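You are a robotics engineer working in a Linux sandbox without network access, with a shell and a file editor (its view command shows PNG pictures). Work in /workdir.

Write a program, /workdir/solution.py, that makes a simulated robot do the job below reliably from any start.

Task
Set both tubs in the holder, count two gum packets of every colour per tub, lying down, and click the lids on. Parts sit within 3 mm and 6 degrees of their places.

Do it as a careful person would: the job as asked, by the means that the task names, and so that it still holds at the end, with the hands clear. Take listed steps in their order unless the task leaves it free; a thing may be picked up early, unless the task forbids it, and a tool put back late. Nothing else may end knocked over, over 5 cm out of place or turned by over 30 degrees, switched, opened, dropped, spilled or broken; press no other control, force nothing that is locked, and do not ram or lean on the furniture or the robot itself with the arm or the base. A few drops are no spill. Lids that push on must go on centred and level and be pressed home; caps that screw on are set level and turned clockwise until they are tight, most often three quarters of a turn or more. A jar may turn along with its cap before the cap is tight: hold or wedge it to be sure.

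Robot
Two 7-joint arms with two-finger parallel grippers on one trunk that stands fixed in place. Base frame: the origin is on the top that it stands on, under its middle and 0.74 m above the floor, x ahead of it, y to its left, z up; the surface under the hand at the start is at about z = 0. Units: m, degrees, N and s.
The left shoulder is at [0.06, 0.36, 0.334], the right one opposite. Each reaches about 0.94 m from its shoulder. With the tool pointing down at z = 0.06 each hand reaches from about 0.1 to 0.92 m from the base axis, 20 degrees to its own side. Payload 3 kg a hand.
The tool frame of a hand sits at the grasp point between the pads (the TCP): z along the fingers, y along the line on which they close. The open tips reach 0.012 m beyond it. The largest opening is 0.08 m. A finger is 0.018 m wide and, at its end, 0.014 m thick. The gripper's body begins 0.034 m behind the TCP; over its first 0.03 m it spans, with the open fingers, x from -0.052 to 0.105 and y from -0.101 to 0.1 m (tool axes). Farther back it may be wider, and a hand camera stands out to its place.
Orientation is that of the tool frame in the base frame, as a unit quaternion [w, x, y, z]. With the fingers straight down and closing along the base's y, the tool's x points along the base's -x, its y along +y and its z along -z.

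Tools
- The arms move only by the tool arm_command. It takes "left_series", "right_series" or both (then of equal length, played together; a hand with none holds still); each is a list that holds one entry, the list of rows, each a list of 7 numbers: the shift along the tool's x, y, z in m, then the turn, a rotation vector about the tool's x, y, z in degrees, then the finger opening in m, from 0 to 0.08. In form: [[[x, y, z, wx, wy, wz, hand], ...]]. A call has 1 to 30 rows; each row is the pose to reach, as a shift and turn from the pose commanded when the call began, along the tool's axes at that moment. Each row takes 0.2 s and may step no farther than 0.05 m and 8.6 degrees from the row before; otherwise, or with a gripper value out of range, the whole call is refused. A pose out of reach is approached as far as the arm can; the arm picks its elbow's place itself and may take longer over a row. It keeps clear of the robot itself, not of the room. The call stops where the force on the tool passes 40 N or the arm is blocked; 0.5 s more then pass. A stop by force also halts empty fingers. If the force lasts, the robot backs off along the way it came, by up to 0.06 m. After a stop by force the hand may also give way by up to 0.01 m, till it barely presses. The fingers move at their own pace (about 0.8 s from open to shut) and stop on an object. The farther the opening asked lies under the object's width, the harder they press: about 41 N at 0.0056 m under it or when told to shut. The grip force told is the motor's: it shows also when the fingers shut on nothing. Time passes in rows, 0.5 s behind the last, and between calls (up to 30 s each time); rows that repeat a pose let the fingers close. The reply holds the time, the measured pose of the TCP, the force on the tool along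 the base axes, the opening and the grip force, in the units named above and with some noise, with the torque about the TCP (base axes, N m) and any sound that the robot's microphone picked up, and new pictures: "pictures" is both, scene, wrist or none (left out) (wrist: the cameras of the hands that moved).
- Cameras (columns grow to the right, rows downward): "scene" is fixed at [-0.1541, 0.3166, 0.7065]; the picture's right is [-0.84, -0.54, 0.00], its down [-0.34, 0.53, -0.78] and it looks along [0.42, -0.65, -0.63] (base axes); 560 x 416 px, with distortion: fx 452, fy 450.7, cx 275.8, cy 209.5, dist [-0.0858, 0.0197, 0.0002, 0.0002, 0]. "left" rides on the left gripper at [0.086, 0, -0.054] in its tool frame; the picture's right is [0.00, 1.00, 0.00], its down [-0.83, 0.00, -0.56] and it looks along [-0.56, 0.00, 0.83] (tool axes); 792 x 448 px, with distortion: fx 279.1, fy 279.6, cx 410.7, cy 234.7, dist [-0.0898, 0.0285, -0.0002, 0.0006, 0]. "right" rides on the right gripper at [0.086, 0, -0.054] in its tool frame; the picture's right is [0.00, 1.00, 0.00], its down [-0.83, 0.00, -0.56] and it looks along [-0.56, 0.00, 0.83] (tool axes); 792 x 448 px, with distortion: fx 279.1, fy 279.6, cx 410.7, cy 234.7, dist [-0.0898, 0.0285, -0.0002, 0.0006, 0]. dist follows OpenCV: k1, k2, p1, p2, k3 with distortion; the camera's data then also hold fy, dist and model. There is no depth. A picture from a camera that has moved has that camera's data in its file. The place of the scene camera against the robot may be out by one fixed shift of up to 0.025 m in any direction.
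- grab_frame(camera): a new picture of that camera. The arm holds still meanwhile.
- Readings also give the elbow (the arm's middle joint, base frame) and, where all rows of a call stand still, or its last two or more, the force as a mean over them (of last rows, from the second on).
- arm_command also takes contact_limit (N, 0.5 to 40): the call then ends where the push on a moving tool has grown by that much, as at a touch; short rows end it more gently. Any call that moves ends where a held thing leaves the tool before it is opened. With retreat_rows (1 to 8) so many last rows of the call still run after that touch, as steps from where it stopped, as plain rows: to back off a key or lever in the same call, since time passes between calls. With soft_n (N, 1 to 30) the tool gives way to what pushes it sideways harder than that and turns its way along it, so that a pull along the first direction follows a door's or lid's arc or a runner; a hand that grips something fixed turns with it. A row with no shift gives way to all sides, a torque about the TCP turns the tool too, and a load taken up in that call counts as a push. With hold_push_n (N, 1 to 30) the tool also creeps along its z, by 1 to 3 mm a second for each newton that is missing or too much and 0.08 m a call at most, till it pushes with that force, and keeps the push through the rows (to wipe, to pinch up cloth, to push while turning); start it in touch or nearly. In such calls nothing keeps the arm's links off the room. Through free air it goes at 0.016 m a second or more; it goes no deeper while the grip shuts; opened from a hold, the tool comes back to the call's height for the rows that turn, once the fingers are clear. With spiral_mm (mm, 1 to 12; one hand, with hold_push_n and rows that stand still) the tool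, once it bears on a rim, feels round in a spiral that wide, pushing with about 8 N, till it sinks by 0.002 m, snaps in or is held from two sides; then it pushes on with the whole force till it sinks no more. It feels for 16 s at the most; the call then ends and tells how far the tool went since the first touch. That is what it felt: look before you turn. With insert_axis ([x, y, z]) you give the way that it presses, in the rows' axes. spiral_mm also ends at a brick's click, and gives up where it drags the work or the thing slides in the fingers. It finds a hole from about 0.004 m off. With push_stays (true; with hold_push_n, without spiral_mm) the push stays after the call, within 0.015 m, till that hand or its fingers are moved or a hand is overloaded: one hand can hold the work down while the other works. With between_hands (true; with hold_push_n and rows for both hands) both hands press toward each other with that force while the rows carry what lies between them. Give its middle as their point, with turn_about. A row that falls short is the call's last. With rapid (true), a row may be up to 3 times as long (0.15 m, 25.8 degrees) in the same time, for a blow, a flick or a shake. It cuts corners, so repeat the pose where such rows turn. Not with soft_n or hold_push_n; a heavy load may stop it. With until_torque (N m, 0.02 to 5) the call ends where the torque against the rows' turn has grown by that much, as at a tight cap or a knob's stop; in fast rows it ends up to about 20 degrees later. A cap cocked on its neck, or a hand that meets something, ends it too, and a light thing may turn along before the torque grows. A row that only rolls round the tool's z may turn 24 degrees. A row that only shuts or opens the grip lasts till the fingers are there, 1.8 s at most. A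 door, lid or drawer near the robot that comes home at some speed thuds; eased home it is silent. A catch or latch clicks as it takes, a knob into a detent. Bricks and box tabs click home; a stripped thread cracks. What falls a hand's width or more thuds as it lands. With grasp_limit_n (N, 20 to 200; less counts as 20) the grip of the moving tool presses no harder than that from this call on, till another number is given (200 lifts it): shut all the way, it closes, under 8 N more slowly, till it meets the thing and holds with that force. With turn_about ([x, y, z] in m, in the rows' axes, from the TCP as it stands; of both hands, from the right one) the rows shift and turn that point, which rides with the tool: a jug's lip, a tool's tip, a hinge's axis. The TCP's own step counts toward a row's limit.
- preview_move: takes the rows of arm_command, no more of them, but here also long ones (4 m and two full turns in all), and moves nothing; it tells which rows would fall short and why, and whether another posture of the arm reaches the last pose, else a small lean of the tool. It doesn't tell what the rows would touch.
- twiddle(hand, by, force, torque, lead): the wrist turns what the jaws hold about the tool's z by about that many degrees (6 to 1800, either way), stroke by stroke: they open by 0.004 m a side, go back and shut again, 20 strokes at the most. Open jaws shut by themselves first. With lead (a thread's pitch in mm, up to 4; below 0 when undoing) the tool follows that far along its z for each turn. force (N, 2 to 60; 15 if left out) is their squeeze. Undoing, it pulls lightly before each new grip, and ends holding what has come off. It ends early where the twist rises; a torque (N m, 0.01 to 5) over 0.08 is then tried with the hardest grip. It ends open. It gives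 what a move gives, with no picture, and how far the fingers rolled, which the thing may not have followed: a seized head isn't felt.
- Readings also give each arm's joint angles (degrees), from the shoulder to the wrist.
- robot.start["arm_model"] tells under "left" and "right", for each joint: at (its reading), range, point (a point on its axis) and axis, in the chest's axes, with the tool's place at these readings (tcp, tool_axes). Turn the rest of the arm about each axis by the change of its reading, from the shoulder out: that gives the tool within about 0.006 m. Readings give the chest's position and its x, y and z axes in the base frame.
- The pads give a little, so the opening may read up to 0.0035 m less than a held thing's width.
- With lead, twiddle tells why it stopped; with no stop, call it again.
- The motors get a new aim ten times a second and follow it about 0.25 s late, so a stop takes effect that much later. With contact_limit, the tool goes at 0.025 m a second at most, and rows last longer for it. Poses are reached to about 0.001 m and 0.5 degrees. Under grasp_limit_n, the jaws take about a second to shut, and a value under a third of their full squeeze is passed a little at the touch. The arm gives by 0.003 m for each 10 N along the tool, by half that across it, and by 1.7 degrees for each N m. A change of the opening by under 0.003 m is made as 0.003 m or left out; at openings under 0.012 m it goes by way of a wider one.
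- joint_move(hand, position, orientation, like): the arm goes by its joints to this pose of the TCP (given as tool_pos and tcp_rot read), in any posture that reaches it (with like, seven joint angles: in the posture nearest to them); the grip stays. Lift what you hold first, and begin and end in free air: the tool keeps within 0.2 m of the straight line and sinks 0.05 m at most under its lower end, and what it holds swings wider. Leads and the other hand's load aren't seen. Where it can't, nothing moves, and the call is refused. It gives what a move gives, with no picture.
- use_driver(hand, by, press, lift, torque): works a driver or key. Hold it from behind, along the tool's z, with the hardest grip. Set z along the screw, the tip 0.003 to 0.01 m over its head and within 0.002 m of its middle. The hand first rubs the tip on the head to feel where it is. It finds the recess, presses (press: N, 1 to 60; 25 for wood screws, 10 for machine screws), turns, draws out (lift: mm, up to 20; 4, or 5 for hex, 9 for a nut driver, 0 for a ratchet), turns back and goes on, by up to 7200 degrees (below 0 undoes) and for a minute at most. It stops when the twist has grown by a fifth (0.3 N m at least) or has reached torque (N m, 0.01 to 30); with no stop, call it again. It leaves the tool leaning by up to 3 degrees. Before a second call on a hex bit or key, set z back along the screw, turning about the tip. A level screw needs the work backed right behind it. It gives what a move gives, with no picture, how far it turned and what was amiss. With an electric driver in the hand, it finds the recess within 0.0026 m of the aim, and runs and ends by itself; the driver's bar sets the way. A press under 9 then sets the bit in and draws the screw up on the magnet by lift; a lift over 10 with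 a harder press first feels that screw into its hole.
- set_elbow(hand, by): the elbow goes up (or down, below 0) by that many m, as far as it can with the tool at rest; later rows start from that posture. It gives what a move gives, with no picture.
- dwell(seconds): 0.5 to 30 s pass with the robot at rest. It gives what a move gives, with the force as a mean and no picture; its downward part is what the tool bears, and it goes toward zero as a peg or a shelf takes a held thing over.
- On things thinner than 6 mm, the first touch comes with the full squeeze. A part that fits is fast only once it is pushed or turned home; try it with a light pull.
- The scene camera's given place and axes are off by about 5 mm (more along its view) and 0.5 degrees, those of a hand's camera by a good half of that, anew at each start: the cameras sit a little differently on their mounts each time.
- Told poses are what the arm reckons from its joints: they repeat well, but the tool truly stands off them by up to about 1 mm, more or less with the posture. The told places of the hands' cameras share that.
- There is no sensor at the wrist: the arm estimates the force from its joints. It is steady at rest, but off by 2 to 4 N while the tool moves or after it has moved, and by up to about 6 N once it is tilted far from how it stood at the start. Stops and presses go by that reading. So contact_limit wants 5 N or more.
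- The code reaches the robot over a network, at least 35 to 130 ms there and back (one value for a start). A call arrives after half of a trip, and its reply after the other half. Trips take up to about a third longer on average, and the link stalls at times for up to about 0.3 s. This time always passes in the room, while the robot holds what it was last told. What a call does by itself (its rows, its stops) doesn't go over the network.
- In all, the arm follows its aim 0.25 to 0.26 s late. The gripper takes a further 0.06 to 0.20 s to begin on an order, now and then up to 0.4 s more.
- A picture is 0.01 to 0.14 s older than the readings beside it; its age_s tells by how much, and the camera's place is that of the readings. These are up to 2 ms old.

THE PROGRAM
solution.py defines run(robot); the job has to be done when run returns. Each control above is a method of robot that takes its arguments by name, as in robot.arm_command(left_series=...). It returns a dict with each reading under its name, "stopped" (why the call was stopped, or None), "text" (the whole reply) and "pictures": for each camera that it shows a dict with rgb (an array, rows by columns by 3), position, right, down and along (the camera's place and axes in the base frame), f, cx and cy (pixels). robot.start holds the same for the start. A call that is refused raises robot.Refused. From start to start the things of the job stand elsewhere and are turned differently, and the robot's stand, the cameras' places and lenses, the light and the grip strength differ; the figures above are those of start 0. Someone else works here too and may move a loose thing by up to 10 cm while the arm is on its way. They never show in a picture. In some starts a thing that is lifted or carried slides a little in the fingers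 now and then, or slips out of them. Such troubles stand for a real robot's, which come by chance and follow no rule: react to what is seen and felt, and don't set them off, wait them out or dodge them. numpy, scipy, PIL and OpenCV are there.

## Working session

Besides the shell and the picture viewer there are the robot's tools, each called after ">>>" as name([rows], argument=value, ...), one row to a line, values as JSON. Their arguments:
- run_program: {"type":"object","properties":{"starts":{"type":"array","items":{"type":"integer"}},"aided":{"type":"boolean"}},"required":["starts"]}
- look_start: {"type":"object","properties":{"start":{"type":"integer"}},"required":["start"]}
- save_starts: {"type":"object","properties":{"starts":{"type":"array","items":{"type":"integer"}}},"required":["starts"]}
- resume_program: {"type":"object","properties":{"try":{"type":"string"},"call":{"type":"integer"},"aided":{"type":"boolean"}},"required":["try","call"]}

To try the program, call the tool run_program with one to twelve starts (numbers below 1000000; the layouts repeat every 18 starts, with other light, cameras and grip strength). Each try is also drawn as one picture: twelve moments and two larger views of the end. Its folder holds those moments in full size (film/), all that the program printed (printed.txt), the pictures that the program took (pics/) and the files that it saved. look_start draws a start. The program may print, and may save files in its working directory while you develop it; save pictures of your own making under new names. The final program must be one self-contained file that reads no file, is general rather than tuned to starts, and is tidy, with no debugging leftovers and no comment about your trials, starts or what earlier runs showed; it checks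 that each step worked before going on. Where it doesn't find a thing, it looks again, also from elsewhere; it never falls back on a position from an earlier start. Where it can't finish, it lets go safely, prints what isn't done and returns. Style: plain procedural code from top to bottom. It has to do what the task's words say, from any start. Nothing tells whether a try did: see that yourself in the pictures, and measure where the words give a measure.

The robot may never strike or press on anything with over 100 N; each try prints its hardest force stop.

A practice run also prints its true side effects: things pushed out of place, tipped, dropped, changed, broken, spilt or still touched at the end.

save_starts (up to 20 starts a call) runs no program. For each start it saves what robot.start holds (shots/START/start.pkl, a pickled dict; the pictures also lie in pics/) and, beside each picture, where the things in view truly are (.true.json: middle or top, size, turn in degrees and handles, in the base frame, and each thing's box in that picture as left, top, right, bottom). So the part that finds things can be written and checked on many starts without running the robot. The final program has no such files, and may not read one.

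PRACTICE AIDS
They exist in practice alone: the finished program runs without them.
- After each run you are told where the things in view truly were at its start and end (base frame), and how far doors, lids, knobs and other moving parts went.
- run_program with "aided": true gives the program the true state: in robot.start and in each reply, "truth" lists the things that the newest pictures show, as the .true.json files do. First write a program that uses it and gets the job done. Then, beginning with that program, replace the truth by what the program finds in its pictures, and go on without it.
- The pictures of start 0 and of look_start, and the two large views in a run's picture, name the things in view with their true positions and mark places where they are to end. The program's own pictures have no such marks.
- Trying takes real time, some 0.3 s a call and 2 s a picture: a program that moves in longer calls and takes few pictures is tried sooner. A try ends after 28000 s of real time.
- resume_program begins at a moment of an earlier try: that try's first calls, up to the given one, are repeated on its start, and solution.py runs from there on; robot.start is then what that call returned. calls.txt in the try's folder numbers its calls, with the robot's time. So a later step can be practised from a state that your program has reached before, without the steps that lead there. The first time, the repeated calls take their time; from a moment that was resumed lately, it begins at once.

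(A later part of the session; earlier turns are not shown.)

```bash
cd /workdir; head -c 29000 dev/job.py
```

```text
# ---------------------------------------------------------------- moving

class Setback(Exception):
    """A step did not work as planned."""


def note(reply):
    for hand, arm in ARMS.items():
        w, *vector = reply[hand + "_tcp_rot"]
        arm["tool"] = moved(*reply[hand + "_tool_pos"])
        arm["tool"][:3, :3] = Rotation.from_quat([*vector, w]).as_matrix()
        arm.update(joints=np.array(reply[hand + "_joint angles"], float), opening=reply[hand + "_opening"], force=reply[hand + "_ft_force"])
        arm.setdefault("aim", arm["tool"])
    LINK["reply"] = reply


def width_fits(hand, width):
    return max(0.6 * width, width - 0.004) < ARMS[hand]["opening"] + 0.001 < width + 0.005


def check_load(hand):
    arm = ARMS[hand]
    if arm["load"] and ("held thing left" in str(LINK["reply"]["stopped"]) or not width_fits(hand, arm["load"]["width"])):
        thing, arm["load"] = arm["load"]["thing"], None
        thing.update(pose=None, near=arm["tool"])
        raise Setback(f"the {thing['kind']} is not in the {hand} hand")


def glide(hand, *stops, opening=None, step=0.03, rest=0, **options):
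    """Moves the tool in straight lines through the stops; tells whether it got to the last."""
    arm = ARMS[hand]
    arm["order"] = arm["order"] if opening is None else opening
    poses = []
    for start, end in zip((arm["aim"],) + stops, stops or (arm["aim"],)):
        change = difference(start, end)
        poses += between(start, end, int(max(norm(change[:3]) / 1000 / step, norm(change[3:]) / 6)) + 1)
    poses += poses[-1:] * rest
    for first in range(0, len(poses), 30):
        batch = poses[first:first + 30]
        rows = [[*(difference(arm["aim"], pose) / (1000, 1000, 1000, 1, 1, 1)).tolist(), arm["order"]] for pose in batch]
        note(LINK["robot"].arm_command(**{hand + "_series": [rows]}, **options))
        short = (LINK["reply"]["stopped"] or "out of reach" in LINK["reply"]["text"] or "hold_push_n" in options
                 or apart(arm["tool"], batch[-1]) > 0.004)
        arm["aim"] = arm["tool"] if short else batch[-1]
        if "blocked" in str(LINK["reply"]["stopped"]):
            arm["barred"].append(arm["joints"])
        check_load(hand)
        if short:
            return False
    return True


def go(hand, *stops, **options):
    if not glide(hand, *stops, **options):
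        raise Setback(f"the {hand} hand was held up")


def hop(hand, joints):
    """One move by the joints; tells whether the robot took it. A posture that it refuses is tried with the elbow swung."""
    arm, tool = ARMS[hand], link_frames(hand, joints)[-1][0]
    *vector, w = Rotation.from_matrix(tool[:3, :3]).as_quat().tolist()
    swung = postures(hand, tool, joints[6] + np.arange(-40, 41, 8))
    swung = sorted((other for other in swung if 5 < abs(other - joints).max() < 60
                    and arm_room(hand, other, obstacles(), ARMS[OTHER[hand]]["joints"])[0] > 0.005), key=lambda other: norm(other - joints))
    for like in [joints] + swung[:4]:
        try:
            note(LINK["robot"].joint_move(hand=hand, position=tool[:3, 3].tolist(), orientation=[w, *vector], like=like.tolist()))
        except LINK["robot"].Refused:
            continue
        arm["aim"] = arm["tool"] if LINK["reply"]["stopped"] else tool
        check_load(hand)
        if LINK["reply"]["stopped"]:
            raise Setback(f"the {hand} arm was held up")
        return True
    arm["refused"].append(np.array([arm["joints"], joints]))
    return False


def travel(hand, joints):
    """Brings the arm to this posture, with the other one out of the way."""
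    arm = ARMS[hand]
    if norm(difference(arm["tool"], link_frames(hand, joints)[-1][0])) < 6 and abs(arm["joints"] - joints).max() < 25:
        return
    if joints is not PARKED:
        travel(OTHER[hand], PARKED)
    for _ in range(3):
        route = plan_route(hand, joints)
        if route is None:
            break
        if all(hop(hand, via) for via in route):
            return
    arm["barred"].append(joints)
    raise Setback(f"the {hand} arm has no clear way")


def rise(hand, height=HOVER):
    """Lifts the hand straight up; near an arm's foot it also backs away from it."""
    tool = ARMS[hand]["aim"]
    if tool[2, 3] < height - 0.005:
        ways = [[ready, moved(z=height - hover[2, 3]) @ hover] for _, (hover, ready, _) in approaches(tool)]
        ways = [way[1:] if height - tool[2, 3] < READY else way for way in ways]
        glide(hand, *max(ways, key=lambda way: min(tool_room(way[-1:], ARMS[hand]["opening"], MAST_BOXES)[0], 0.01)))


def lower(hand, tool, limit=7):
    """Goes down slowly till the load touches; gives how far above this pose that is."""
    for _ in range(2):
        glide(hand, moved(z=-0.004) @ tool, step=0.003, contact_limit=limit)
        height = ARMS[hand]["tool"][2, 3] - tool[2, 3]
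        if height < 0.003:
            break
    return height


def feel_down(hand, above, below, shifts):
    """Goes down; where something is in the way, it tries again at the next of the shifts. Gives the one that was free, or None."""
    for shift in shifts:
        go(hand, shift @ above, rest=1)
        if glide(hand, shift @ below, step=0.005, rest=1, contact_limit=8):
            return shift
        above = moved(z=ARMS[hand]["tool"][2, 3] + 0.006 - below[2, 3]) @ below
        go(hand, shift @ above)
    return None


def feel_round(hand, force, width):
    """Presses the load down, feeling in a spiral for the place where it sinks."""
    glide(hand, rest=2, hold_push_n=force, spiral_mm=width, insert_axis=(-ARMS[hand]["aim"][2, :3]).tolist())


def clicked():
    return "snap" in str(LINK["reply"].get("heard"))


def let_go(hand, opening):
    ARMS[hand]["load"] = None
    glide(hand, opening=opening, rest=1)


# ---------------------------------------------------------------- looking

def snap(hand, opening=None):
    glide(hand, opening=opening, rest=1, pictures="wrist")
    arm = ARMS[hand]
    arm["aim"] = arm["tool"]
    return make_view(hand, LINK["reply"]["pictures"][hand], arm["tool"], arm["opening"])


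def look(hand, opening=None):
    return bare(snap(hand, opening))


def survey(x, pitch):
    """Pictures of the whole table from high up."""
    views = []
    for hand, y in (("left", 0.68), ("left", 0.42), ("left", 0.14), ("right", -0.12), ("right", -0.4), ("right", -0.68)):
        joints, cost = best_posture(hand, [down(0.44, 0, pitch, x=x, y=y)], obstacles())
        if np.isfinite(cost):
            travel(hand, joints)
            views.append(snap(hand, 0.08))
    for hand in HANDS:
        if hand not in MOUNT:
            calibrate(hand, views)
    return [bare(view) for view in views]


def around(pose, reach=0.15):
    return pose[0, 3] - reach, pose[0, 3] + reach, pose[1, 3] - reach, pose[1, 3] + reach


def is_other(thing, pose):
    """Whether a thing that shows at this pose is another one of the kind, which is known already."""
    gap = 0.015 if thing["kind"] in PACKETS else 0.04
    return any(colour_of(other) == colour_of(thing) and apart(other["pose"], pose) < gap for other in all_but(thing))


def masked(views, things):
    return [without(view, [solid(thing) for thing in things], 1) for view in views]


def large_things(*ignored):
    return [thing for thing in all_but(*ignored) if thing["kind"] not in PACKETS]


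def refit(thing, views, freedom=ON_TABLE, near=False):
    """Brings the thing's pose up to date from these views; tells whether they show it. near: it has just been seen there."""
    model, packet = MODELS[thing["kind"]], thing["kind"] in PACKETS
    plain = not packet and lies_flat(thing) and not tipped(thing["pose"])
    views = masked(views, large_things(thing)) if plain else views
    needed = model["close"] * (0.6 if near else 1)
    pose, support = fit_outline(views, thing["pose"], model["outlines"][:1 if tipped(thing["pose"]) else 2], freedom, (10, 5, 2))
    if support < 0.7 and not near and plain:
        for found in find(views, thing["kind"], around(thing["pose"])):
            other, better = fit_outline(views, found["pose"], model["outlines"], reaches=(4, 2))
            if better > support + 0.1 and not is_other(thing, other):
                pose, support = turned_like(other, thing["pose"]), better
    if support >= needed:
        place(thing, pose)
    return support >= needed


def views_from(looks):
    for hand, joints in looks:
        try:
            travel(hand, joints)
        except Setback:
            continue
        yield snap(hand, 0.08)


def close_views(spot, count=3):
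    """Views of a spot from near by, from one side after another."""
    return (bare(view) for view in views_from(plan_looks(spot)[:count]))


def confirm(thing):
    return any(refit(thing, [view]) for view in close_views(thing["pose"], 2))


def tune(hand, holder):
    """Settles the camera's mount, and where the holder stands as this arm reckons."""
    looks = sorted(plan_looks(holder["pose"], [hand])[:5], key=lambda look: look[1][6])
    views = list(views_from(looks))
    if len(views) > 1:
        seen = calibrate_finely(hand, views, holder["pose"], [solid(thing) for thing in large_things(holder)])
        if not holder.get("tuned"):
            holder.update(pose=seen, tuned=True)
        ARMS[hand]["offset"] = seen @ inv(holder["pose"])


def read_rack(rack, least=1):
    """Finds the rack's exact pose and the colours of the packets in it, from at least so many views."""
    THINGS[:] = [thing for thing in THINGS if thing.get("on") is not rack]
    views = []
    for view in close_views(rack["pose"]):
        if refit(rack, [view]):
            views.append(view)
            colours = [colour_at(views, rack["pose"] @ slot) for slot in SLOTS]
            if all(colours) and len(views) >= least:
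                break
    if views:
        THINGS.extend({"kind": colour, "pose": rack["pose"] @ slot, "on": rack} for colour, slot in zip(colours, SLOTS) if colour)
    return bool(views)


def wall_at(x):
    return moved(x + 0.3, 0, 0.5), np.array([0.3, 2, 1])


def find_everything():
    views = []
    for x, pitch in SURVEYS:
        views += survey(x, pitch)
        THINGS.clear()
        spare = {}
        for kind, count in (("card", 2), ("rack", 2), ("holder", 1), ("lid", 2), ("tub", 2)):
            found = find(masked(views, THINGS), kind)
            THINGS.extend(found[:count])
            spare[kind] = found[count:]
        wall = max([solid(card)[:, 0].max() for card in things_of("card")], default=WORK_AREA[1])
        FIXED[:] = clutter(masked(views, THINGS)) + [wall_at(wall)]
        for tub in things_of("tub"):
            while not confirm(tub):
                if not spare["tub"]:
                    THINGS[:] = all_but(tub)
                    break
                tub.update(spare["tub"].pop(0))
        if len(things_of("rack", "holder", "lid", "tub")) == 7 and confirm(*things_of("holder")):
            holder, = things_of("holder")
            holder["pose"] = turned_like(holder["pose"], frame("z", 90))
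            for hand in sorted(HANDS, key=hand_change):
                tune(hand, holder)
            if all(read_rack(rack) for rack in things_of("rack")):
                if any(len(things_of(colour)) != 4 for colour in ROW):
                    for rack in things_of("rack"):
                        read_rack(rack, 3)
                return
    raise Setback("not all the parts are to be seen")


def colour_of(packet):
    return packet["kind"].split()[-1]


def places_to_look(thing):
    """Where a thing was last, and then where else something like it shows from high up."""
    yield thing["near"]
    for way in SURVEYS:
        yield from lumps(masked(survey(*way), all_but(thing)), MODELS[thing["kind"]], around(thing["near"], 0.35))[:2]


def make_out(thing, spot):
    """Looks at a spot from several sides; gives the thing as it shows there, or None."""
    views, area, kind = list(close_views(spot, 5)), around(spot, 0.2), thing["kind"].split()[-1]
    if len(views) < 2:
        return None
    alone = masked(views, all_but(thing))
    bedded = masked(views, [other for other in all_but(thing) if other["kind"] not in BEDS.get(kind, ())])
    if kind == "rack":
        found = find(alone, kind, area)
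    else:
        found = [fit_any_way(bedded, lie, middle) for middle in lumps(alone if kind == "tub" else bedded, MODELS[kind], area)
                 for lie in ((kind, "flat " + kind) if kind in ROW else (kind,))]
    return max((guess for guess in found if guess and not is_other(thing, guess["pose"])), key=lambda guess: guess["sure"], default=None)


def find_again(thing):
    """Looks for a thing that is not where it was. A packet that left the hand near a tub and is nowhere outside lies in that tub."""
    near, packet = thing["near"], thing["kind"] in PACKETS
    thing["on"] = None
    for spot in places_to_look(thing):
        found = make_out(thing, spot)
        if found and apart(found["pose"], spot) > 0.06:
            found = make_out(thing, found["pose"])
        if found:
            thing.update(found, failed=[])
            if thing["kind"] != "rack" or read_rack(thing):
                return
            thing["pose"] = None
    THINGS[:] = [other for other in THINGS if other is not thing]
    tubs = [tub for tub in things_of("tub") if packet and "goal" in tub and near[2, 3] > 0.03 and apart(tub["pose"], near) < 0.1]
    if not tubs:
        raise Setback(f"a {thing['kind']} is lost")
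    min(tubs, key=lambda tub: apart(tub["pose"], near))["packets"].append(colour_of(thing))
    print(f"A {thing['kind']} packet slipped over a tub and shows nowhere outside; it is counted as lying in that tub.")


# ---------------------------------------------------------------- taking and moving things

def lose(thing):
    THINGS[:] = [other for other in THINGS if other.get("on") is not thing]
    thing.update(pose=None, near=thing["pose"])
    raise Setback(f"a {thing['kind']} is not where it was")


def sight(thing, views, near):
    """Checks the thing's pose from the hand that is to take it."""
    before, rack = thing["pose"], thing.get("on")
    rack_seen = rack and (near or refit(rack, views))
    if not refit(thing, views, SIDEWAYS if rack else ON_TABLE, near):
        if rack and not rack_seen:
            lose(rack)
        if not rack or colour_at(views, thing["pose"]) != thing["kind"] and apart(before, thing["pose"]) < 0.012:
            lose(thing)
    change = difference(before, thing["pose"])
    if norm(change[:3]) > 12 or norm(change[3:]) > 12:
        thing["failed"] = []
        raise Setback(f"a {thing['kind']} has been moved")


def come_down(way):
    """Brings the fingers to just above the planned grip, and gives that grip's pose as the camera has it."""
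    thing, hand, grip = way["thing"], way["hand"], way["grip"]
    thing.setdefault("failed", []).append(way["name"])
    travel(hand, way["joints"])
    sight(thing, [look(hand, grip["opening"])], near=False)
    go(hand, moved(z=READY) @ thing["pose"] @ grip["tool"])
    sight(thing, [look(hand)], near=True)
    tool = thing["pose"] @ grip["tool"]
    if tool_room([tool], grip["opening"], obstacles(thing))[0] < 0:
        raise Setback(f"there is no room at the {thing['kind']}")
    return tool


def shut(hand, thing, grip):
    glide(hand, opening=0)
    if not width_fits(hand, grip["width"]):
        glide(hand, opening=grip["opening"])
        lose(thing)


def touch_down(hand, tool, lift):
    """Lowers the hand till the fingertips touch, as they are to at this pose; then lifts it by so much."""
    go(hand, moved(z=0.012) @ tool, step=0.006, rest=1, contact_limit=8)
    if glide(hand, moved(z=-0.008) @ tool, step=0.002, contact_limit=6) or ARMS[hand]["tool"][2, 3] > tool[2, 3] + 0.005:
        raise Setback("the fingertips did not touch as planned")
    glide(hand, moved(z=lift) @ ARMS[hand]["aim"])


def take(way):
    thing, hand, grip = way["thing"], way["hand"], way["grip"]
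    tool = come_down(way)
    if grip["sink"]:
        touch_down(hand, moved(z=-grip["sink"]) @ tool, 0.001)
    else:
        go(hand, moved(z=0.022) @ tool, tool, step=0.006, rest=1, contact_limit=8)
    shut(hand, thing, grip)
    ARMS[hand]["load"] = {"thing": thing, "hold": grip["hold"], "width": grip["width"]}
    thing.update(pose=None, on=None, failed=[])
    go(hand, moved(z=0.012) @ tool, step=0.006)
    rise(hand, max(HOVER, tool[2, 3] + 0.05))


def bring_over(hand, goal):
    """Carries the load to above the goal; gives the pose that it is to take there, as this arm reckons."""
    arm, load = ARMS[hand], ARMS[hand]["load"]
    for _ in range(4):
        way, barred = plan_put(hand, load["thing"], load["hold"], goal), len(arm["barred"])
        if not np.isfinite(way["cost"]):
            break
        try:
            travel(hand, way["joints"])
        except Setback:
            if len(arm["barred"]) > barred and arm["load"]:
                continue
            raise
        return arm["offset"] @ goal["pose"] @ frame("z", way["turn"])
    raise Setback(f"the {load['thing']['kind']} can't be brought to its place")


def set_down(hand, pose, opening):
    """Puts the load on the bare table, and sees how it has come to lie."""
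    thing, hold = ARMS[hand]["load"]["thing"], ARMS[hand]["load"]["hold"]
    tool = bring_over(hand, on_table(pose, opening)) @ inv(hold)
    go(hand, moved(z=0.04) @ tool)
    lower(hand, tool, 6)
    let_go(hand, opening)
    thing.update(pose=None, near=pose)
    rise(hand)
    find_again(thing)


def shift(way):
    """Moves a thing to another place on the table."""
    thing, hand, grip = way["thing"], way["hand"], way["grip"]
    if not slides(thing):
        take(way)
        set_down(hand, way["to"], grip["opening"])
        return
    tool = come_down(way)
    touch_down(hand, tool, 0.001 if grip["width"] else -0.0025)
    start, end, level = thing["pose"], way["to"] @ grip["tool"], ARMS[hand]["aim"]
    if grip["width"]:
        shut(hand, thing, grip)
    glide(hand, moved(z=level[2, 3] - end[2, 3]) @ end, step=0.004 if grip["width"] else 0.002, rest=1, contact_limit=20)
    glide(hand, opening=grip["opening"])
    place(thing, ARMS[hand]["tool"] @ inv(tool) @ start)
    settle(thing)
    rise(hand)
    refit(thing, [look(hand)])
    thing["slid"] = thing.get("slid", np.eye(4)) @ inv(start) @ thing["pose"]
    if apart(thing["pose"], way["to"]) < 0.01:
        thing["failed"] = []


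def unload():
    """Sets whatever the hands hold on a free place of the table."""
    for hand, arm in ARMS.items():
        if arm["load"]:
            thing, hold, opening = arm["load"]["thing"], arm["load"]["hold"], min(arm["load"]["width"] + 0.02, 0.08)
            spot = resting_place(hand, thing, hold, opening, resting_poses(thing, LIES.get(thing["kind"], [frame()]), arm["tool"]))
            if spot is None:
                raise Setback(f"there is no place for the {thing['kind']}")
            set_down(hand, spot, opening)


def fetch(kinds, goals):
    """Takes a thing of the first of these kinds that can be brought to one of the goals, first moving it if it is hard to get at."""
    for kind in dict.fromkeys(kinds):
        for _ in range(5):
            things = [thing for thing in things_of(kind) if "goal" not in thing]
            way = plan_delivery(things, goals, EASY)
            easing = None if way else next(filter(None, (plan_easing(thing, goals) for thing in things)), None)
            if not easing:
                break
            shift(easing)
        way = way or plan_delivery([thing for thing in things_of(kind) if "goal" not in thing], goals, HARD)
        if way:
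            take(way)
            return way["hand"], way["thing"], way["goal"]
    for thing in THINGS:
        thing["failed"] = []
    raise Setback(f"no {kinds[0]} can be reached")


def keep_trying(step, *details):
    """Does a step. After a setback the hands come clear and get free, what has strayed is found, and the step starts anew."""
    for attempt in range(7):
        try:
            for hand in HANDS if attempt else ():
                rise(hand, HOVER + 0.01)
            unload()
            for thing in [thing for thing in THINGS if thing["pose"] is None]:
                find_again(thing)
            step(*details)
            return True
        except Setback as setback:
            print("Setback:", setback)
    return False


# ---------------------------------------------------------------- the steps of the job

def seat_tub():
    holder, = things_of("holder")
    filled = [tub["goal"]["pocket"] for tub in things_of("tub") if "goal" in tub]
    goals = [{"pose": holder["pose"] @ POCKETS[k], "pocket": k, "touches": [holder], "opening": 0.08, "hover": 0.15} for k in (0, 1) if k not in filled]
    hand, tub, goal = fetch(["tub"], goals)
    tool = bring_over(hand, goal) @ inv(ARMS[hand]["load"]["hold"])
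    look(hand)
    lift = 0.045
    for along, across in POCKET_TRIES:
        target = moved(*goal["pose"][:3, :2] @ (along, across) / 1000) @ tool
        go(hand, moved(z=lift) @ target, rest=2)
        height = lower(hand, target)
        if not 0.004 < height < 0.016:
            break
        lift = height + 0.008
        go(hand, moved(z=0.008) @ ARMS[hand]["aim"])
    if height > 0.004:
        raise Setback("the tub does not go into its pocket")
    let_go(hand, 0.08)
    tub.update(pose=goal["pose"], goal=goal, packets=[], row=0)
    rise(hand, 0.16)
    look(hand)


def missing(tub):
    """The colours that the tub still lacks, in the order in which they go in."""
    colours = list(FILLING)
    for colour in tub["packets"]:
        if colour in colours:
            colours.remove(colour)
    return colours


def pass_rim(hand, above, below, shifts):
    shift = feel_down(hand, above, below, shifts)
    if shift is None:
        raise Setback("the packet does not go into the tub")
    return shift


def join_row(hand, tub, tool):
    """Lowers a packet into the tub on its long edge, and with it pushes those that are there along to make the row."""
    def aside(along=0.0, across=0.0, up=0.0):
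        """A shift in mm. The hand leans as it goes along, which keeps the fingers off the rim."""
        return middle @ frame("y", -SWING * along, np.array([along, across, up]) / 1000) @ inv(middle)

    arm, middle = ARMS[hand], ARMS[hand]["offset"] @ tub["pose"] @ moved(z=PACKET_LIFT)
    tool = aside(up=10 * norm(tool[:2, 2])) @ tool
    guess, *strokes = STROKES[tub["row"]]
    entry = clear_entry(look(hand), arm["offset"] @ tub["pose"], guess) if tub["row"] else guess
    past_rim = pass_rim(hand, aside(entry, 0, 64) @ tool, aside(entry, 0, 42) @ tool, [aside(0, mm) for mm in (0, 2.5, -2.5, 5, -5)])
    glide(hand, past_rim @ aside(entry, 0, 20) @ tool, step=0.005, rest=1, contact_limit=8)
    tool = moved(*(arm["aim"] - arm["tool"])[:2, 3]) @ past_rim @ tool
    entries = [aside(mm) for mm in entry + np.array([0, 1.5, -1.5, 3, -3, 5, -5, 8, -8]) if abs(mm) < 9]
    if feel_down(hand, moved(z=max(arm["aim"][2, 3] - tool[2, 3], 0.018)) @ tool, tool, entries) is not None:
        for stroke in strokes:
            glide(hand, aside(stroke) @ tool, step=0.003, contact_limit=12)
        side = np.clip(difference(middle, arm["aim"] @ inv(tool) @ middle)[0], -5.3, 5.3)
        # The fingertips open above the row; the first packet has nothing to lean on and is let go lower.
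        glide(hand, aside(side) @ tool, aside(side, 0, 2 if tub["row"] else -2.5) @ tool, step=0.003, rest=1, contact_limit=12)
        tub["row"] += 1


def lay_on_top(hand, tub, tool):
    """Lowers a packet that is held flat onto those that are in the tub."""
    shifts = [moved(*tub["pose"][:3, 1] * mm / 1000) for mm in (0, 3, -3, 6, -6, 9, -9)]
    past_rim = pass_rim(hand, moved(z=0.064) @ tool, moved(z=0.042) @ tool, shifts)
    glide(hand, past_rim @ moved(z=0.025) @ tool, step=0.003, rest=1, contact_limit=8)


def add_packet(tub):
    """Brings the tub the next packet that it lacks. Those that have fallen flat go in last."""
    if not missing(tub):
        return
    goal = {"pose": tub["pose"] @ frame("z", 90, (0, 0, PACKET_LIFT)), "touches": things_of("holder", "tub"), "opening": 0.012, "hover": 0.125}
    hand, packet, goal = fetch(missing(tub) + ["flat " + colour for colour in missing(tub)], [goal])
    arm, load = ARMS[hand], ARMS[hand]["load"]
    tool = bring_over(hand, goal) @ inv(load["hold"])
    (lay_on_top if packet["kind"] in FLAT else join_row)(hand, tub, tool)
    let_go(hand, load["width"] + 0.004)
    THINGS[:] = [thing for thing in THINGS if thing is not packet]
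    tub["packets"].append(colour_of(packet))
    go(hand, moved(z=0.012) @ arm["aim"], moved(z=0.125 - tool[2, 3]) @ tool, step=0.02)
    look(hand, 0.028)


def measure_hold(hand):
    """Sees by its label how far the lid has slid and tipped between the pads; gives its pose in the hand."""
    view, hold = look(hand), ARMS[hand]["load"]["hold"]
    guesses = [view["tool"] @ hold @ nudge((x, 0, z, 0, tilt, 0)) for x in (0, 4, -4) for z in (0, -5) for tilt in (0, 7, -7)]
    pose, support = max((fit_outline([view], guess, [LABEL], (8, 0, 4, 0, 3, 0), (16, 8, 4, 2)) for guess in guesses), key=lambda fit: fit[1])
    x, _, z, _, tilt, _ = difference(view["tool"] @ hold, pose)
    return hold @ nudge((x, 0, min(z + 1, 0), 0, tilt, 0)) if support > 0.6 else hold


def press_home(hand):
    """Presses down in small steps till there is a click or the push is firm; tells whether it clicked."""
    for _ in range(8):
        if clicked() or ARMS[hand]["force"][2] > 18:
            break
        glide(hand, moved(z=-0.0015) @ ARMS[hand]["aim"], rest=2)
    return clicked()


def press_lid(hand, seat):
    """Presses on the middle of a lid with the shut fingertips; tells whether it is home."""
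    tips = moved(*seat[:3, 3] + (0, 0, 0.0275) - ARMS[hand]["aim"][:3, 3]) @ ARMS[hand]["aim"]
    go(hand, moved(z=0.02) @ tips, opening=0, rest=5)
    glide(hand, moved(z=-0.004) @ tips, step=0.002, contact_limit=5)
    return press_home(hand) or ARMS[hand]["tool"][2, 3] < tips[2, 3] + 0.002


def put_lid(goals):
    """Sets a lid on a tub and pushes it in as far as the hand that holds it can; also tells whether it clicked."""
    hand, lid, goal = fetch(["lid"], goals)
    seat = bring_over(hand, goal)
    tool = seat @ inv(measure_hold(hand))
    for along in (0, 0.003, -0.003):
        target = moved(*seat[:3, 0] * along) @ tool
        go(hand, moved(z=0.018) @ target, rest=2)
        glide(hand, moved(z=-0.002) @ target, step=0.002, contact_limit=6)
        home = clicked() or ARMS[hand]["tool"][2, 3] < tool[2, 3] + 0.004 and press_home(hand)
        if not home and ARMS[hand]["tool"][2, 3] > tool[2, 3] + 0.002:
            feel_round(hand, 16, 4)
            home = clicked()
        if home or ARMS[hand]["tool"][2, 3] < tool[2, 3] + 0.002:
            let_go(hand, 0.08)
            lid["pose"] = goal["pose"]
            go(hand, moved(z=0.04) @ tool)
            return hand, lid, goal, home
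        go(hand, moved(z=0.014) @ ARMS[hand]["aim"])
    raise Setback("the lid does not go on")


def reach_resting_lid(goals):
    """Brings a hand over a lid that lies in its seat already, if there is one."""
    for lid, goal in ((lid, goal) for lid in things_of("lid") for goal in goals if "goal" not in lid):
        change = difference(goal["pose"], turned_like(lid["pose"], goal["pose"]))
        way = norm(change[:3]) < 5 and norm(change[3:]) < 5 and plan_pick(lid, plain_grips("lid"), HARD, lambda hand, grip: 0)
        if way:
            travel(way["hand"], way["joints"])
            return way["hand"], lid, goal, False
    return None


def close_tub():
    tubs = [tub for tub in things_of("tub") if not missing(tub) and not tub.get("closed")]
    goals = [{"pose": tub["pose"] @ LID_ON_TUB, "tub": tub, "touches": things_of("holder", "tub"), "opening": 0.08, "hover": 0.135} for tub in tubs]
    covered = [goal for goal in goals for lid in things_of("lid") if apart(lid["pose"], goal["pose"]) < 0.02]
    hand, lid, goal, home = reach_resting_lid(goals) or put_lid(covered or goals)
    home = press_lid(hand, ARMS[hand]["offset"] @ goal["pose"]) or home
    rise(hand, 0.15)
    look(hand, 0.08)
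    if not home:
        lose(lid)
    lid.update(pose=goal["pose"], goal=goal)
    goal["tub"]["closed"] = True


def tidy_rack(rack):
    """Slides a rack back that had to be moved far."""
    for _ in range(4):
        home = rack["pose"] @ inv(rack.get("slid", np.eye(4)))
        change = difference(home, rack["pose"])
        if norm(change[:3]) < 40 and norm(change[3:]) < 24:
            return
        way = next(filter(None, (plan_shift(rack, pose) for pose in between(rack["pose"], home, 4)[:0:-1])), None)
        if way:
            shift(way)
    raise Setback("a rack can't be slid back")


def do_job():
    """Gives what could not be done."""
    for hand, arm in ARMS.items():
 
```

```bash
cd /workdir; tail -c +29001 dev/job.py; cat dev/debug.py; cat dev/lg; cat dev/ld.py dev/ed.py
```

```text
       x, _, z = arm["aim"][:3, 3]
        raised = moved(z=max(0.42 - z, 0)) @ arm["aim"]
        glide(hand, raised, moved(x=min(0.48 - x, 0)) @ raised)
    FIXED[:] = [wall_at(0.6), (moved(0.6, 0, 0.14), np.array([0.35, 2, 0.14]))]
    if not keep_trying(find_everything):
        return ["the parts were not all found; nothing is packed"]
    if not (keep_trying(seat_tub) and keep_trying(seat_tub)):
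        return ["a tub is not in the holder; nothing is packed"]
    for tub in things_of("tub"):
        while missing(tub) and keep_trying(add_packet, tub):
            pass
    undone = [f"a {colour} packet is missing from a tub" for tub in things_of("tub") for colour in missing(tub)]
    undone += ["a lid is not on" for tub in things_of("tub") if missing(tub) or not keep_trying(close_tub)]
    return undone + ["a rack is out of place" for rack in things_of("rack") if not keep_trying(tidy_rack, rack)]


def come_clear(hand):
    """Opens the hand and lifts it. What it still holds is first lowered on to whatever is under it."""
    arm = ARMS[hand]
    if arm["load"]:
        THINGS[:], arm["load"] = all_but(), None
        glide(hand, moved(z=0.012 - arm["aim"][2, 3]) @ arm["aim"], step=0.005, contact_limit=6)
    let_go(hand, 0.08)
    rise(hand)


def run(robot):
    LINK["robot"] = robot
    note(robot.start)
    undone = do_job()
    keep_trying(unload)
    for hand in HANDS:
        come_clear(hand)
    for hand in HANDS:
        keep_trying(travel, hand, PARKED)
    print("Not done: " + "; ".join(undone) if undone else "Both tubs are filled and closed.")


# ================================================================ development only
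import pickle, time, sys, os, traceback
_LOG = open("log.txt", "w"); _REC = open("rec.pkl", "wb"); _VIEWS = open("views.pkl", "wb")
_D = {"calls": 0, "pics": 0, "truth": None, "t0": time.time(), "setbacks": []}
np.set_printoptions(precision=4, suppress=True, linewidth=200)
def log(*a): print(*a, file=_LOG, flush=True)
def _p(T):
    if T is None: return "None"
    return "(%.4f %.4f %.4f y%.1f)" % (*T[:3, 3], np.degrees(np.arctan2(T[1, 0], T[0, 0])) % 180)
def _true(kind, T):
    key = "packet" if kind in PACKETS else kind
    c = [t for t in _D["truth"] or [] if key in t["name"].split()[-1]]
    if not c or T is None: return ""
    mid = apply(T, (0, 0, MODELS[kind]["size"][2] / 2))
    t = min(c, key=lambda t: norm(mid - t["centre"]))
    return "err[%.1f %.1f %.1f mm %.1f deg tilt %s]" % (*((mid - t["centre"]) * 1000), (np.degrees(np.arctan2(T[1, 0], T[0, 0])) - t["yaw"] + 90) % 180 - 90, t.get("tilt"))
class _Proxy:
    def __init__(s, r): s.r = r; s.Refused = r.Refused; s.start = r.start; s.keep("start", {}, r.start)
    def keep(s, name, kw, r):
        r = dict(r); pics = r.get("pictures") or {}
        r["pictures"] = {k: {**p, "rgb": cv2.imencode(".png", p["rgb"])[1]} for k, p in pics.items()}
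        pickle.dump((name, kw, r), _REC); _REC.flush()
        if pics and r.get("truth"): _D["truth"] = r["truth"]
    def __getattr__(s, name):
        def call(**kw):
            f = sys._getframe(1); who = []
            while f and len(who) < 2:
                if f.f_code.co_name not in ("glide", "go", "call", "wrapped", "look", "<genexpr>", "<listcomp>"): who.append(f.f_code.co_name)
                f = f.f_back
            _D["calls"] += 1
            try: r = getattr(s.r, name)(**kw)
            except s.Refused as e:
                log(_D["calls"], name, "REFUSED", *((kw["hand"], np.round(kw["position"], 3), np.round(kw["like"]).tolist()) if name == "joint_move" else (e,))); pickle.dump((name, kw, str(e)), _REC); raise
            s.keep(name, kw, r)
            h = kw.get("hand") or ("left" if "left_series" in kw else "right")
            extra = {k[:40]: str(v)[:90] for k, v in r.items() if k not in ("text", "t", "pictures", "truth", "stopped", "chest position", "chest axes", "head pan, tilt") and not k.startswith(("left_", "right_", "stopped", "left joints allow", "right joints allow"))}
            off = "" if name != "joint_move" else "like-off %.0f" % abs(np.array(kw["like"]) - r[h + "_joint angles"]).max()
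            log(_D["calls"], "t%.0f" % r["t"], "<".join(who), name[:5], h[0], r[h + "_tool_pos"], "F", r[h + "_ft_force"], "op", r[h + "_opening"],
                np.round(r[h + "_joint angles"]).astype(int).tolist(), off, ("STOP " + r["stopped"][:110]) if r["stopped"] else "", extra or "")
            return r
        return call
def _wrap(name, after=None, before=None):
    f = globals()[name]
    def wrapped(*a, **k):
        t = time.process_time(); b = before and before(*a, **k); r = f(*a, **k)
        if after: after(r, time.process_time() - t, b, *a, **k)
        return r
    globals()[name] = wrapped
def _snap(v, dt, b, hand, *a):
    _D["pics"] += 1; v["id"] = _D["calls"]
    load = ARMS[hand]["load"]; f = sys._getframe(2); who = []
    while f and len(who) < 5: who.append(f.f_code.co_name); f = f.f_back
    pickle.dump({"id": v["id"], "hand": hand, "tool": v["tool"], "opening": v["opening"], "who": who, "mount": dict(MOUNT), "table": dict(TABLE_TONE), "fixed": list(FIXED),
                 "things": [{"kind": t["kind"], "pose": t["pose"], "on": bool(t.get("on")), "packets": list(t.get("packets", []))} for t in THINGS],
                 "load": load and {"kind": load["thing"]["kind"], "hold": load["hold"]}}, _VIEWS); _VIEWS.flush()
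    if "close_tub" in who[:4] and "find_again" not in who and _D["truth"]: log("     lids", [(t["name"][-3:], t["centre"], t["yaw"], t.get("tilt")) for t in _D["truth"] if t["name"][-3:] in ("lid", "tub") and norm(np.array(t["centre"][:2]) - v["tool"][:2, 3]) < 0.05])
    if "add_packet" in who[:3] and not load and "find_again" not in who and "come_down" not in who and _D["truth"]:
        for tub in things_of("tub"):
            I = inv(tub["pose"]); P = [(apply(I, t["centre"]) * 1000, t) for t in _D["truth"] if "packet" in t["name"]]
            log("     in tub", sorted((round(p[0]), round(p[1]), round(p[2]), round((t["yaw"] - np.degrees(np.arctan2(I[0, 1], I[0, 0]))) % 180 - 90), t.get("tilt")) for p, t in P if abs(p[0]) < 40 and abs(p[1]) < 30 and p[2] < 70))
    if load and _D["truth"]: log("     hold", _true(load["thing"]["kind"], v["tool"] @ load["hold"]))
_wrap("snap", _snap)
_wrap("fit_outline", lambda r, *a, **k: _D.__setitem__("sup", _D.get("sup", []) + [round(r[1], 2)]))
def _refit(r, dt, b, thing, views, *a, **k):
    log("     refit", thing["kind"], r, _D["sup"], _p(thing["pose"]), "moved %.1f" % (1000 * apart(b, thing["pose"])), _true(thing["kind"], thing["pose"]), "%.1fs" % dt)
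_wrap("refit", _refit, lambda thing, *a, **k: (_D.__setitem__("sup", []), thing["pose"])[1])
def _way(w): return w and (w["thing"]["kind"], _p(w["thing"]["pose"]), w["name"], round(w["cost"], 1), _p(w.get("to")))
_wrap("come_down", None, lambda w: log("== come_down", _way(w)))
_wrap("make_out", lambda r, dt, *a: log("== made out", r and (r["kind"], _p(r["pose"]), "up", r["pose"][2, :3].round(2), round(r["sure"], 2), _true(r["kind"], r["pose"])), "%.0fs" % dt))
_wrap("plan_easing", lambda r, dt, *a: log("== easing", _way(r), "%.0fs" % dt))
_wrap("plan_route", lambda r, dt, *a: (dt > 1.5 or r is None) and log("     route", r and len(r), "%.1fs" % dt, ARMS[a[1]]["joints"], a[2]))
_wrap("tune", lambda r, dt, b, hand, holder: log("== tune", hand, b, "->", difference(np.eye(4), MOUNT[hand]), _p(ARMS[hand]["offset"] @ holder["pose"]), "%.1fs" % dt), lambda hand, holder: difference(np.eye(4), MOUNT[hand]))
_wrap("find_everything", lambda *a: [log("  ", t["kind"], _p(t["pose"]), round(t.get("sure", 0), 2)) for t in THINGS])
for _n in ("seat_tub", "add_packet", "close_tub", "find_again", "set_down", "tidy_rack"):
    _wrap(_n, None, lambda *a, n=_n: log("=====", n, *[x for x in a if isinstance(x, str)]))
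_wrap("clear_entry", lambda r, dt, b, v, p, g: log("     entry %.1f -> %.1f" % (g, r)))
_wrap("measure_hold", lambda r, dt, b, hand: log("     lid hold", difference(ARMS[hand]["load"]["hold"], r), _D["sup"], _true("lid", ARMS[hand]["tool"] @ r)), lambda hand: _D.__setitem__("sup", []))
_print = print
def print(*a, **k):
    if k: return _print(*a, **k)
    _print("!!!!!", *a, file=_LOG, flush=True)
    if a[0] == "Setback:":
        _D["setbacks"].append("%d %s" % (_D["calls"], a[1]))
        if len(_D["setbacks"]) > MAX_SETBACKS: raise KeyboardInterrupt
    else: _print(*a)
MAX_SETBACKS = 14
_run = run
def run(robot):
    try: _run(_Proxy(robot))
    except BaseException:
        log(traceback.format_exc()); _print(traceback.format_exc()[-300:])
    _print("calls", _D["calls"], "pics", _D["pics"], "real %.0fs cpu %.0fs" % (time.time() - _D["t0"], time.process_time()), "setbacks", len(_D["setbacks"]), _D["setbacks"][:4])
#!/bin/bash
# lg run from to : log lines between call numbers
awk -v a=$2 -v b=$3 '/^[0-9]+ /{n=$1} n>=a && n<=b' /workdir/runs/$1/log.txt | sed -E "s/np.float64//g; s/stopped in row ([0-9]+) \((left|right) hand\): /r\1 /; s/ arm_c / /; s/the force on the tool changed by as much as was asked.{0,40}/touch /" | cut -c1-${4:-210}
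import sys,warnings,time,os; sys.path.insert(0,'/workdir/dev')
from u import load,proj,ray,ortho,survey,truth,shots,show,mont,pickle,glob,json
for f in ('head','geo','kin1','see','plan','job'):
    if os.path.exists(f'/workdir/dev/{f}.py'): exec(compile(open(f'/workdir/dev/{f}.py').read(),f'/workdir/dev/{f}.py','exec'))
np.set_printoptions(precision=3,suppress=True,linewidth=170)
def sviews(i):
    out=[]
    for h,p,pos,q,j in pickle.load(open(glob.glob(f'/workdir/runs/00[45]_start{i}/log.pkl')[0],'rb')):
        T=moved(*pos); T[:3,:3]=Rotation.from_quat([*q[1:],q[0]]).as_matrix(); v=make_view(h,p,T,0.08); v['rgb']=p['rgb']; out.append(v)
    for h in HANDS: calibrate(h,out)
    return [without_hand(v) for v in out]
def xyy(T): return '(%.4f %.4f %5.1f)'%(T[0,3],T[1,3],np.degrees(np.arctan2(T[1,0],T[0,0]))%180)
def pic(v):
    im=v['rgb'][:,:,::-1].copy(); im[np.isnan(v['tone'][...,0])]//=2; return im
def draw(im,v,T,shape,col=(0,255,0),s=1):
    P=apply(T,shape); h=cv2.convexHull(bearings(v,P).astype(np.float32),returnPoints=False)[:,0]
    Q=np.concatenate([np.linspace(P[i],P[j],10) for i,j in zip(h,np.roll(h,-1))])
    cv2.polylines(im,[(((pixels(v,Q)+.5)*s-.5)*8).astype(np.int32)],True,col,1,cv2.LINE_AA,3)
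def stream(f):
    with open(f,'rb') as h:
        while True:
            try: yield pickle.load(h)
            except EOFError: return
class Run:
    def __init__(s,name):
        s.dir=glob.glob(f'/workdir/runs/{name}')[0]; s.rec=list(stream(s.dir+'/rec.pkl')); s.meta={m['id']:m for m in stream(s.dir+'/views.pkl')}
        last=s.meta[max(s.meta)]; s.mount,s.table=last['mount'],last['table']
    def view(s,i,mask=True):
        m=s.meta[i]; r=s.rec[i][2]; p=dict(r['pictures'][m['hand']]); p['rgb']=cv2.imdecode(p['rgb'],1)
        UNBENT.clear(); MOUNT.update(s.mount); TABLE_TONE.update(s.table)
        v=make_view(m['hand'],p,m['tool'],m['opening']); v=bare(v) if mask else v
        v.update(rgb=p['rgb'],truth=r.get('truth'),meta=m,id=i); return v
    def ids(s,*who): return [i for i,m in s.meta.items() if all(w in m['who'] for w in who)]
    def show(s,ids,out='v/a.png',cols=3,scale=0.7,crop=None,things=False):
        ims=[]
        for i in ids:
            v=s.view(i); im=v['rgb'][:,:,::-1].copy()
            if crop: x0,y0,x1,y1=crop
            else: x0,y0,x1,y1=0,0,792,448
            im=cv2.resize(im,None,fx=scale,fy=scale,interpolation=cv2.INTER_CUBIC if scale>1 else cv2.INTER_AREA)
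            if things:
                L=v['meta']['load']
                for t in v['meta']['things']+([{'kind':L['kind'],'pose':v['tool']@L['hold']}] if L else []):
                    if t['pose'] is not None and apart(t['pose'],v['tool'])<0.25: draw(im,v,t['pose'],MODELS[t['kind']]['outlines'][0][0],s=scale)
            im=im[int(y0*scale):int(y1*scale),int(x0*scale):int(x1*scale)].copy()
            cv2.putText(im,str(i),(5,15),0,0.5,(0,255,255),1); ims.append(im)
        mont(ims,out,cols)
def tpose(t):
    if 'packet' in t['name']: return frame('z',t['yaw'],(*t['centre'][:2],t['centre'][2]-0.0105))
    return frame('z',t['yaw'],(*t['centre'][:2],t['centre'][2]-0.033))
def zoom(v,centre,half,s,shapes=(),label=''):
    c=pixels(v,centre).astype(int); im=cv2.resize(v['rgb'][:,:,::-1],None,fx=s,fy=s,interpolation=cv2.INTER_CUBIC)
    for T,shape,col in shapes: draw(im,v,T,shape,col,s)
    im=cv2.copyMakeBorder(im,*[half*s]*4,cv2.BORDER_CONSTANT); c=c.clip(0,(791,447))
    im=im[c[1]*s:(c[1]+2*half)*s,c[0]*s:(c[0]+2*half)*s].copy(); cv2.putText(im,f"{v['id']} {label}",(5,15),0,0.5,(0,255,255),1); return im
def sub(f,a,b):
    s=open(f).read(); assert s.count(a)==1,(f,a,s.count(a)); open(f,'w').write(s.replace(a,b))
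def cut(f,a,b,new):
    s=open(f).read(); i=s.index(a); j=s.index(b,i) if b else len(s); open(f,'w').write(s[:i]+new+s[j:])
P='dev/plan.py'; J='dev/job.py'; G='dev/geo.py'; S='dev/see.py'; D='dev/debug.py'
```

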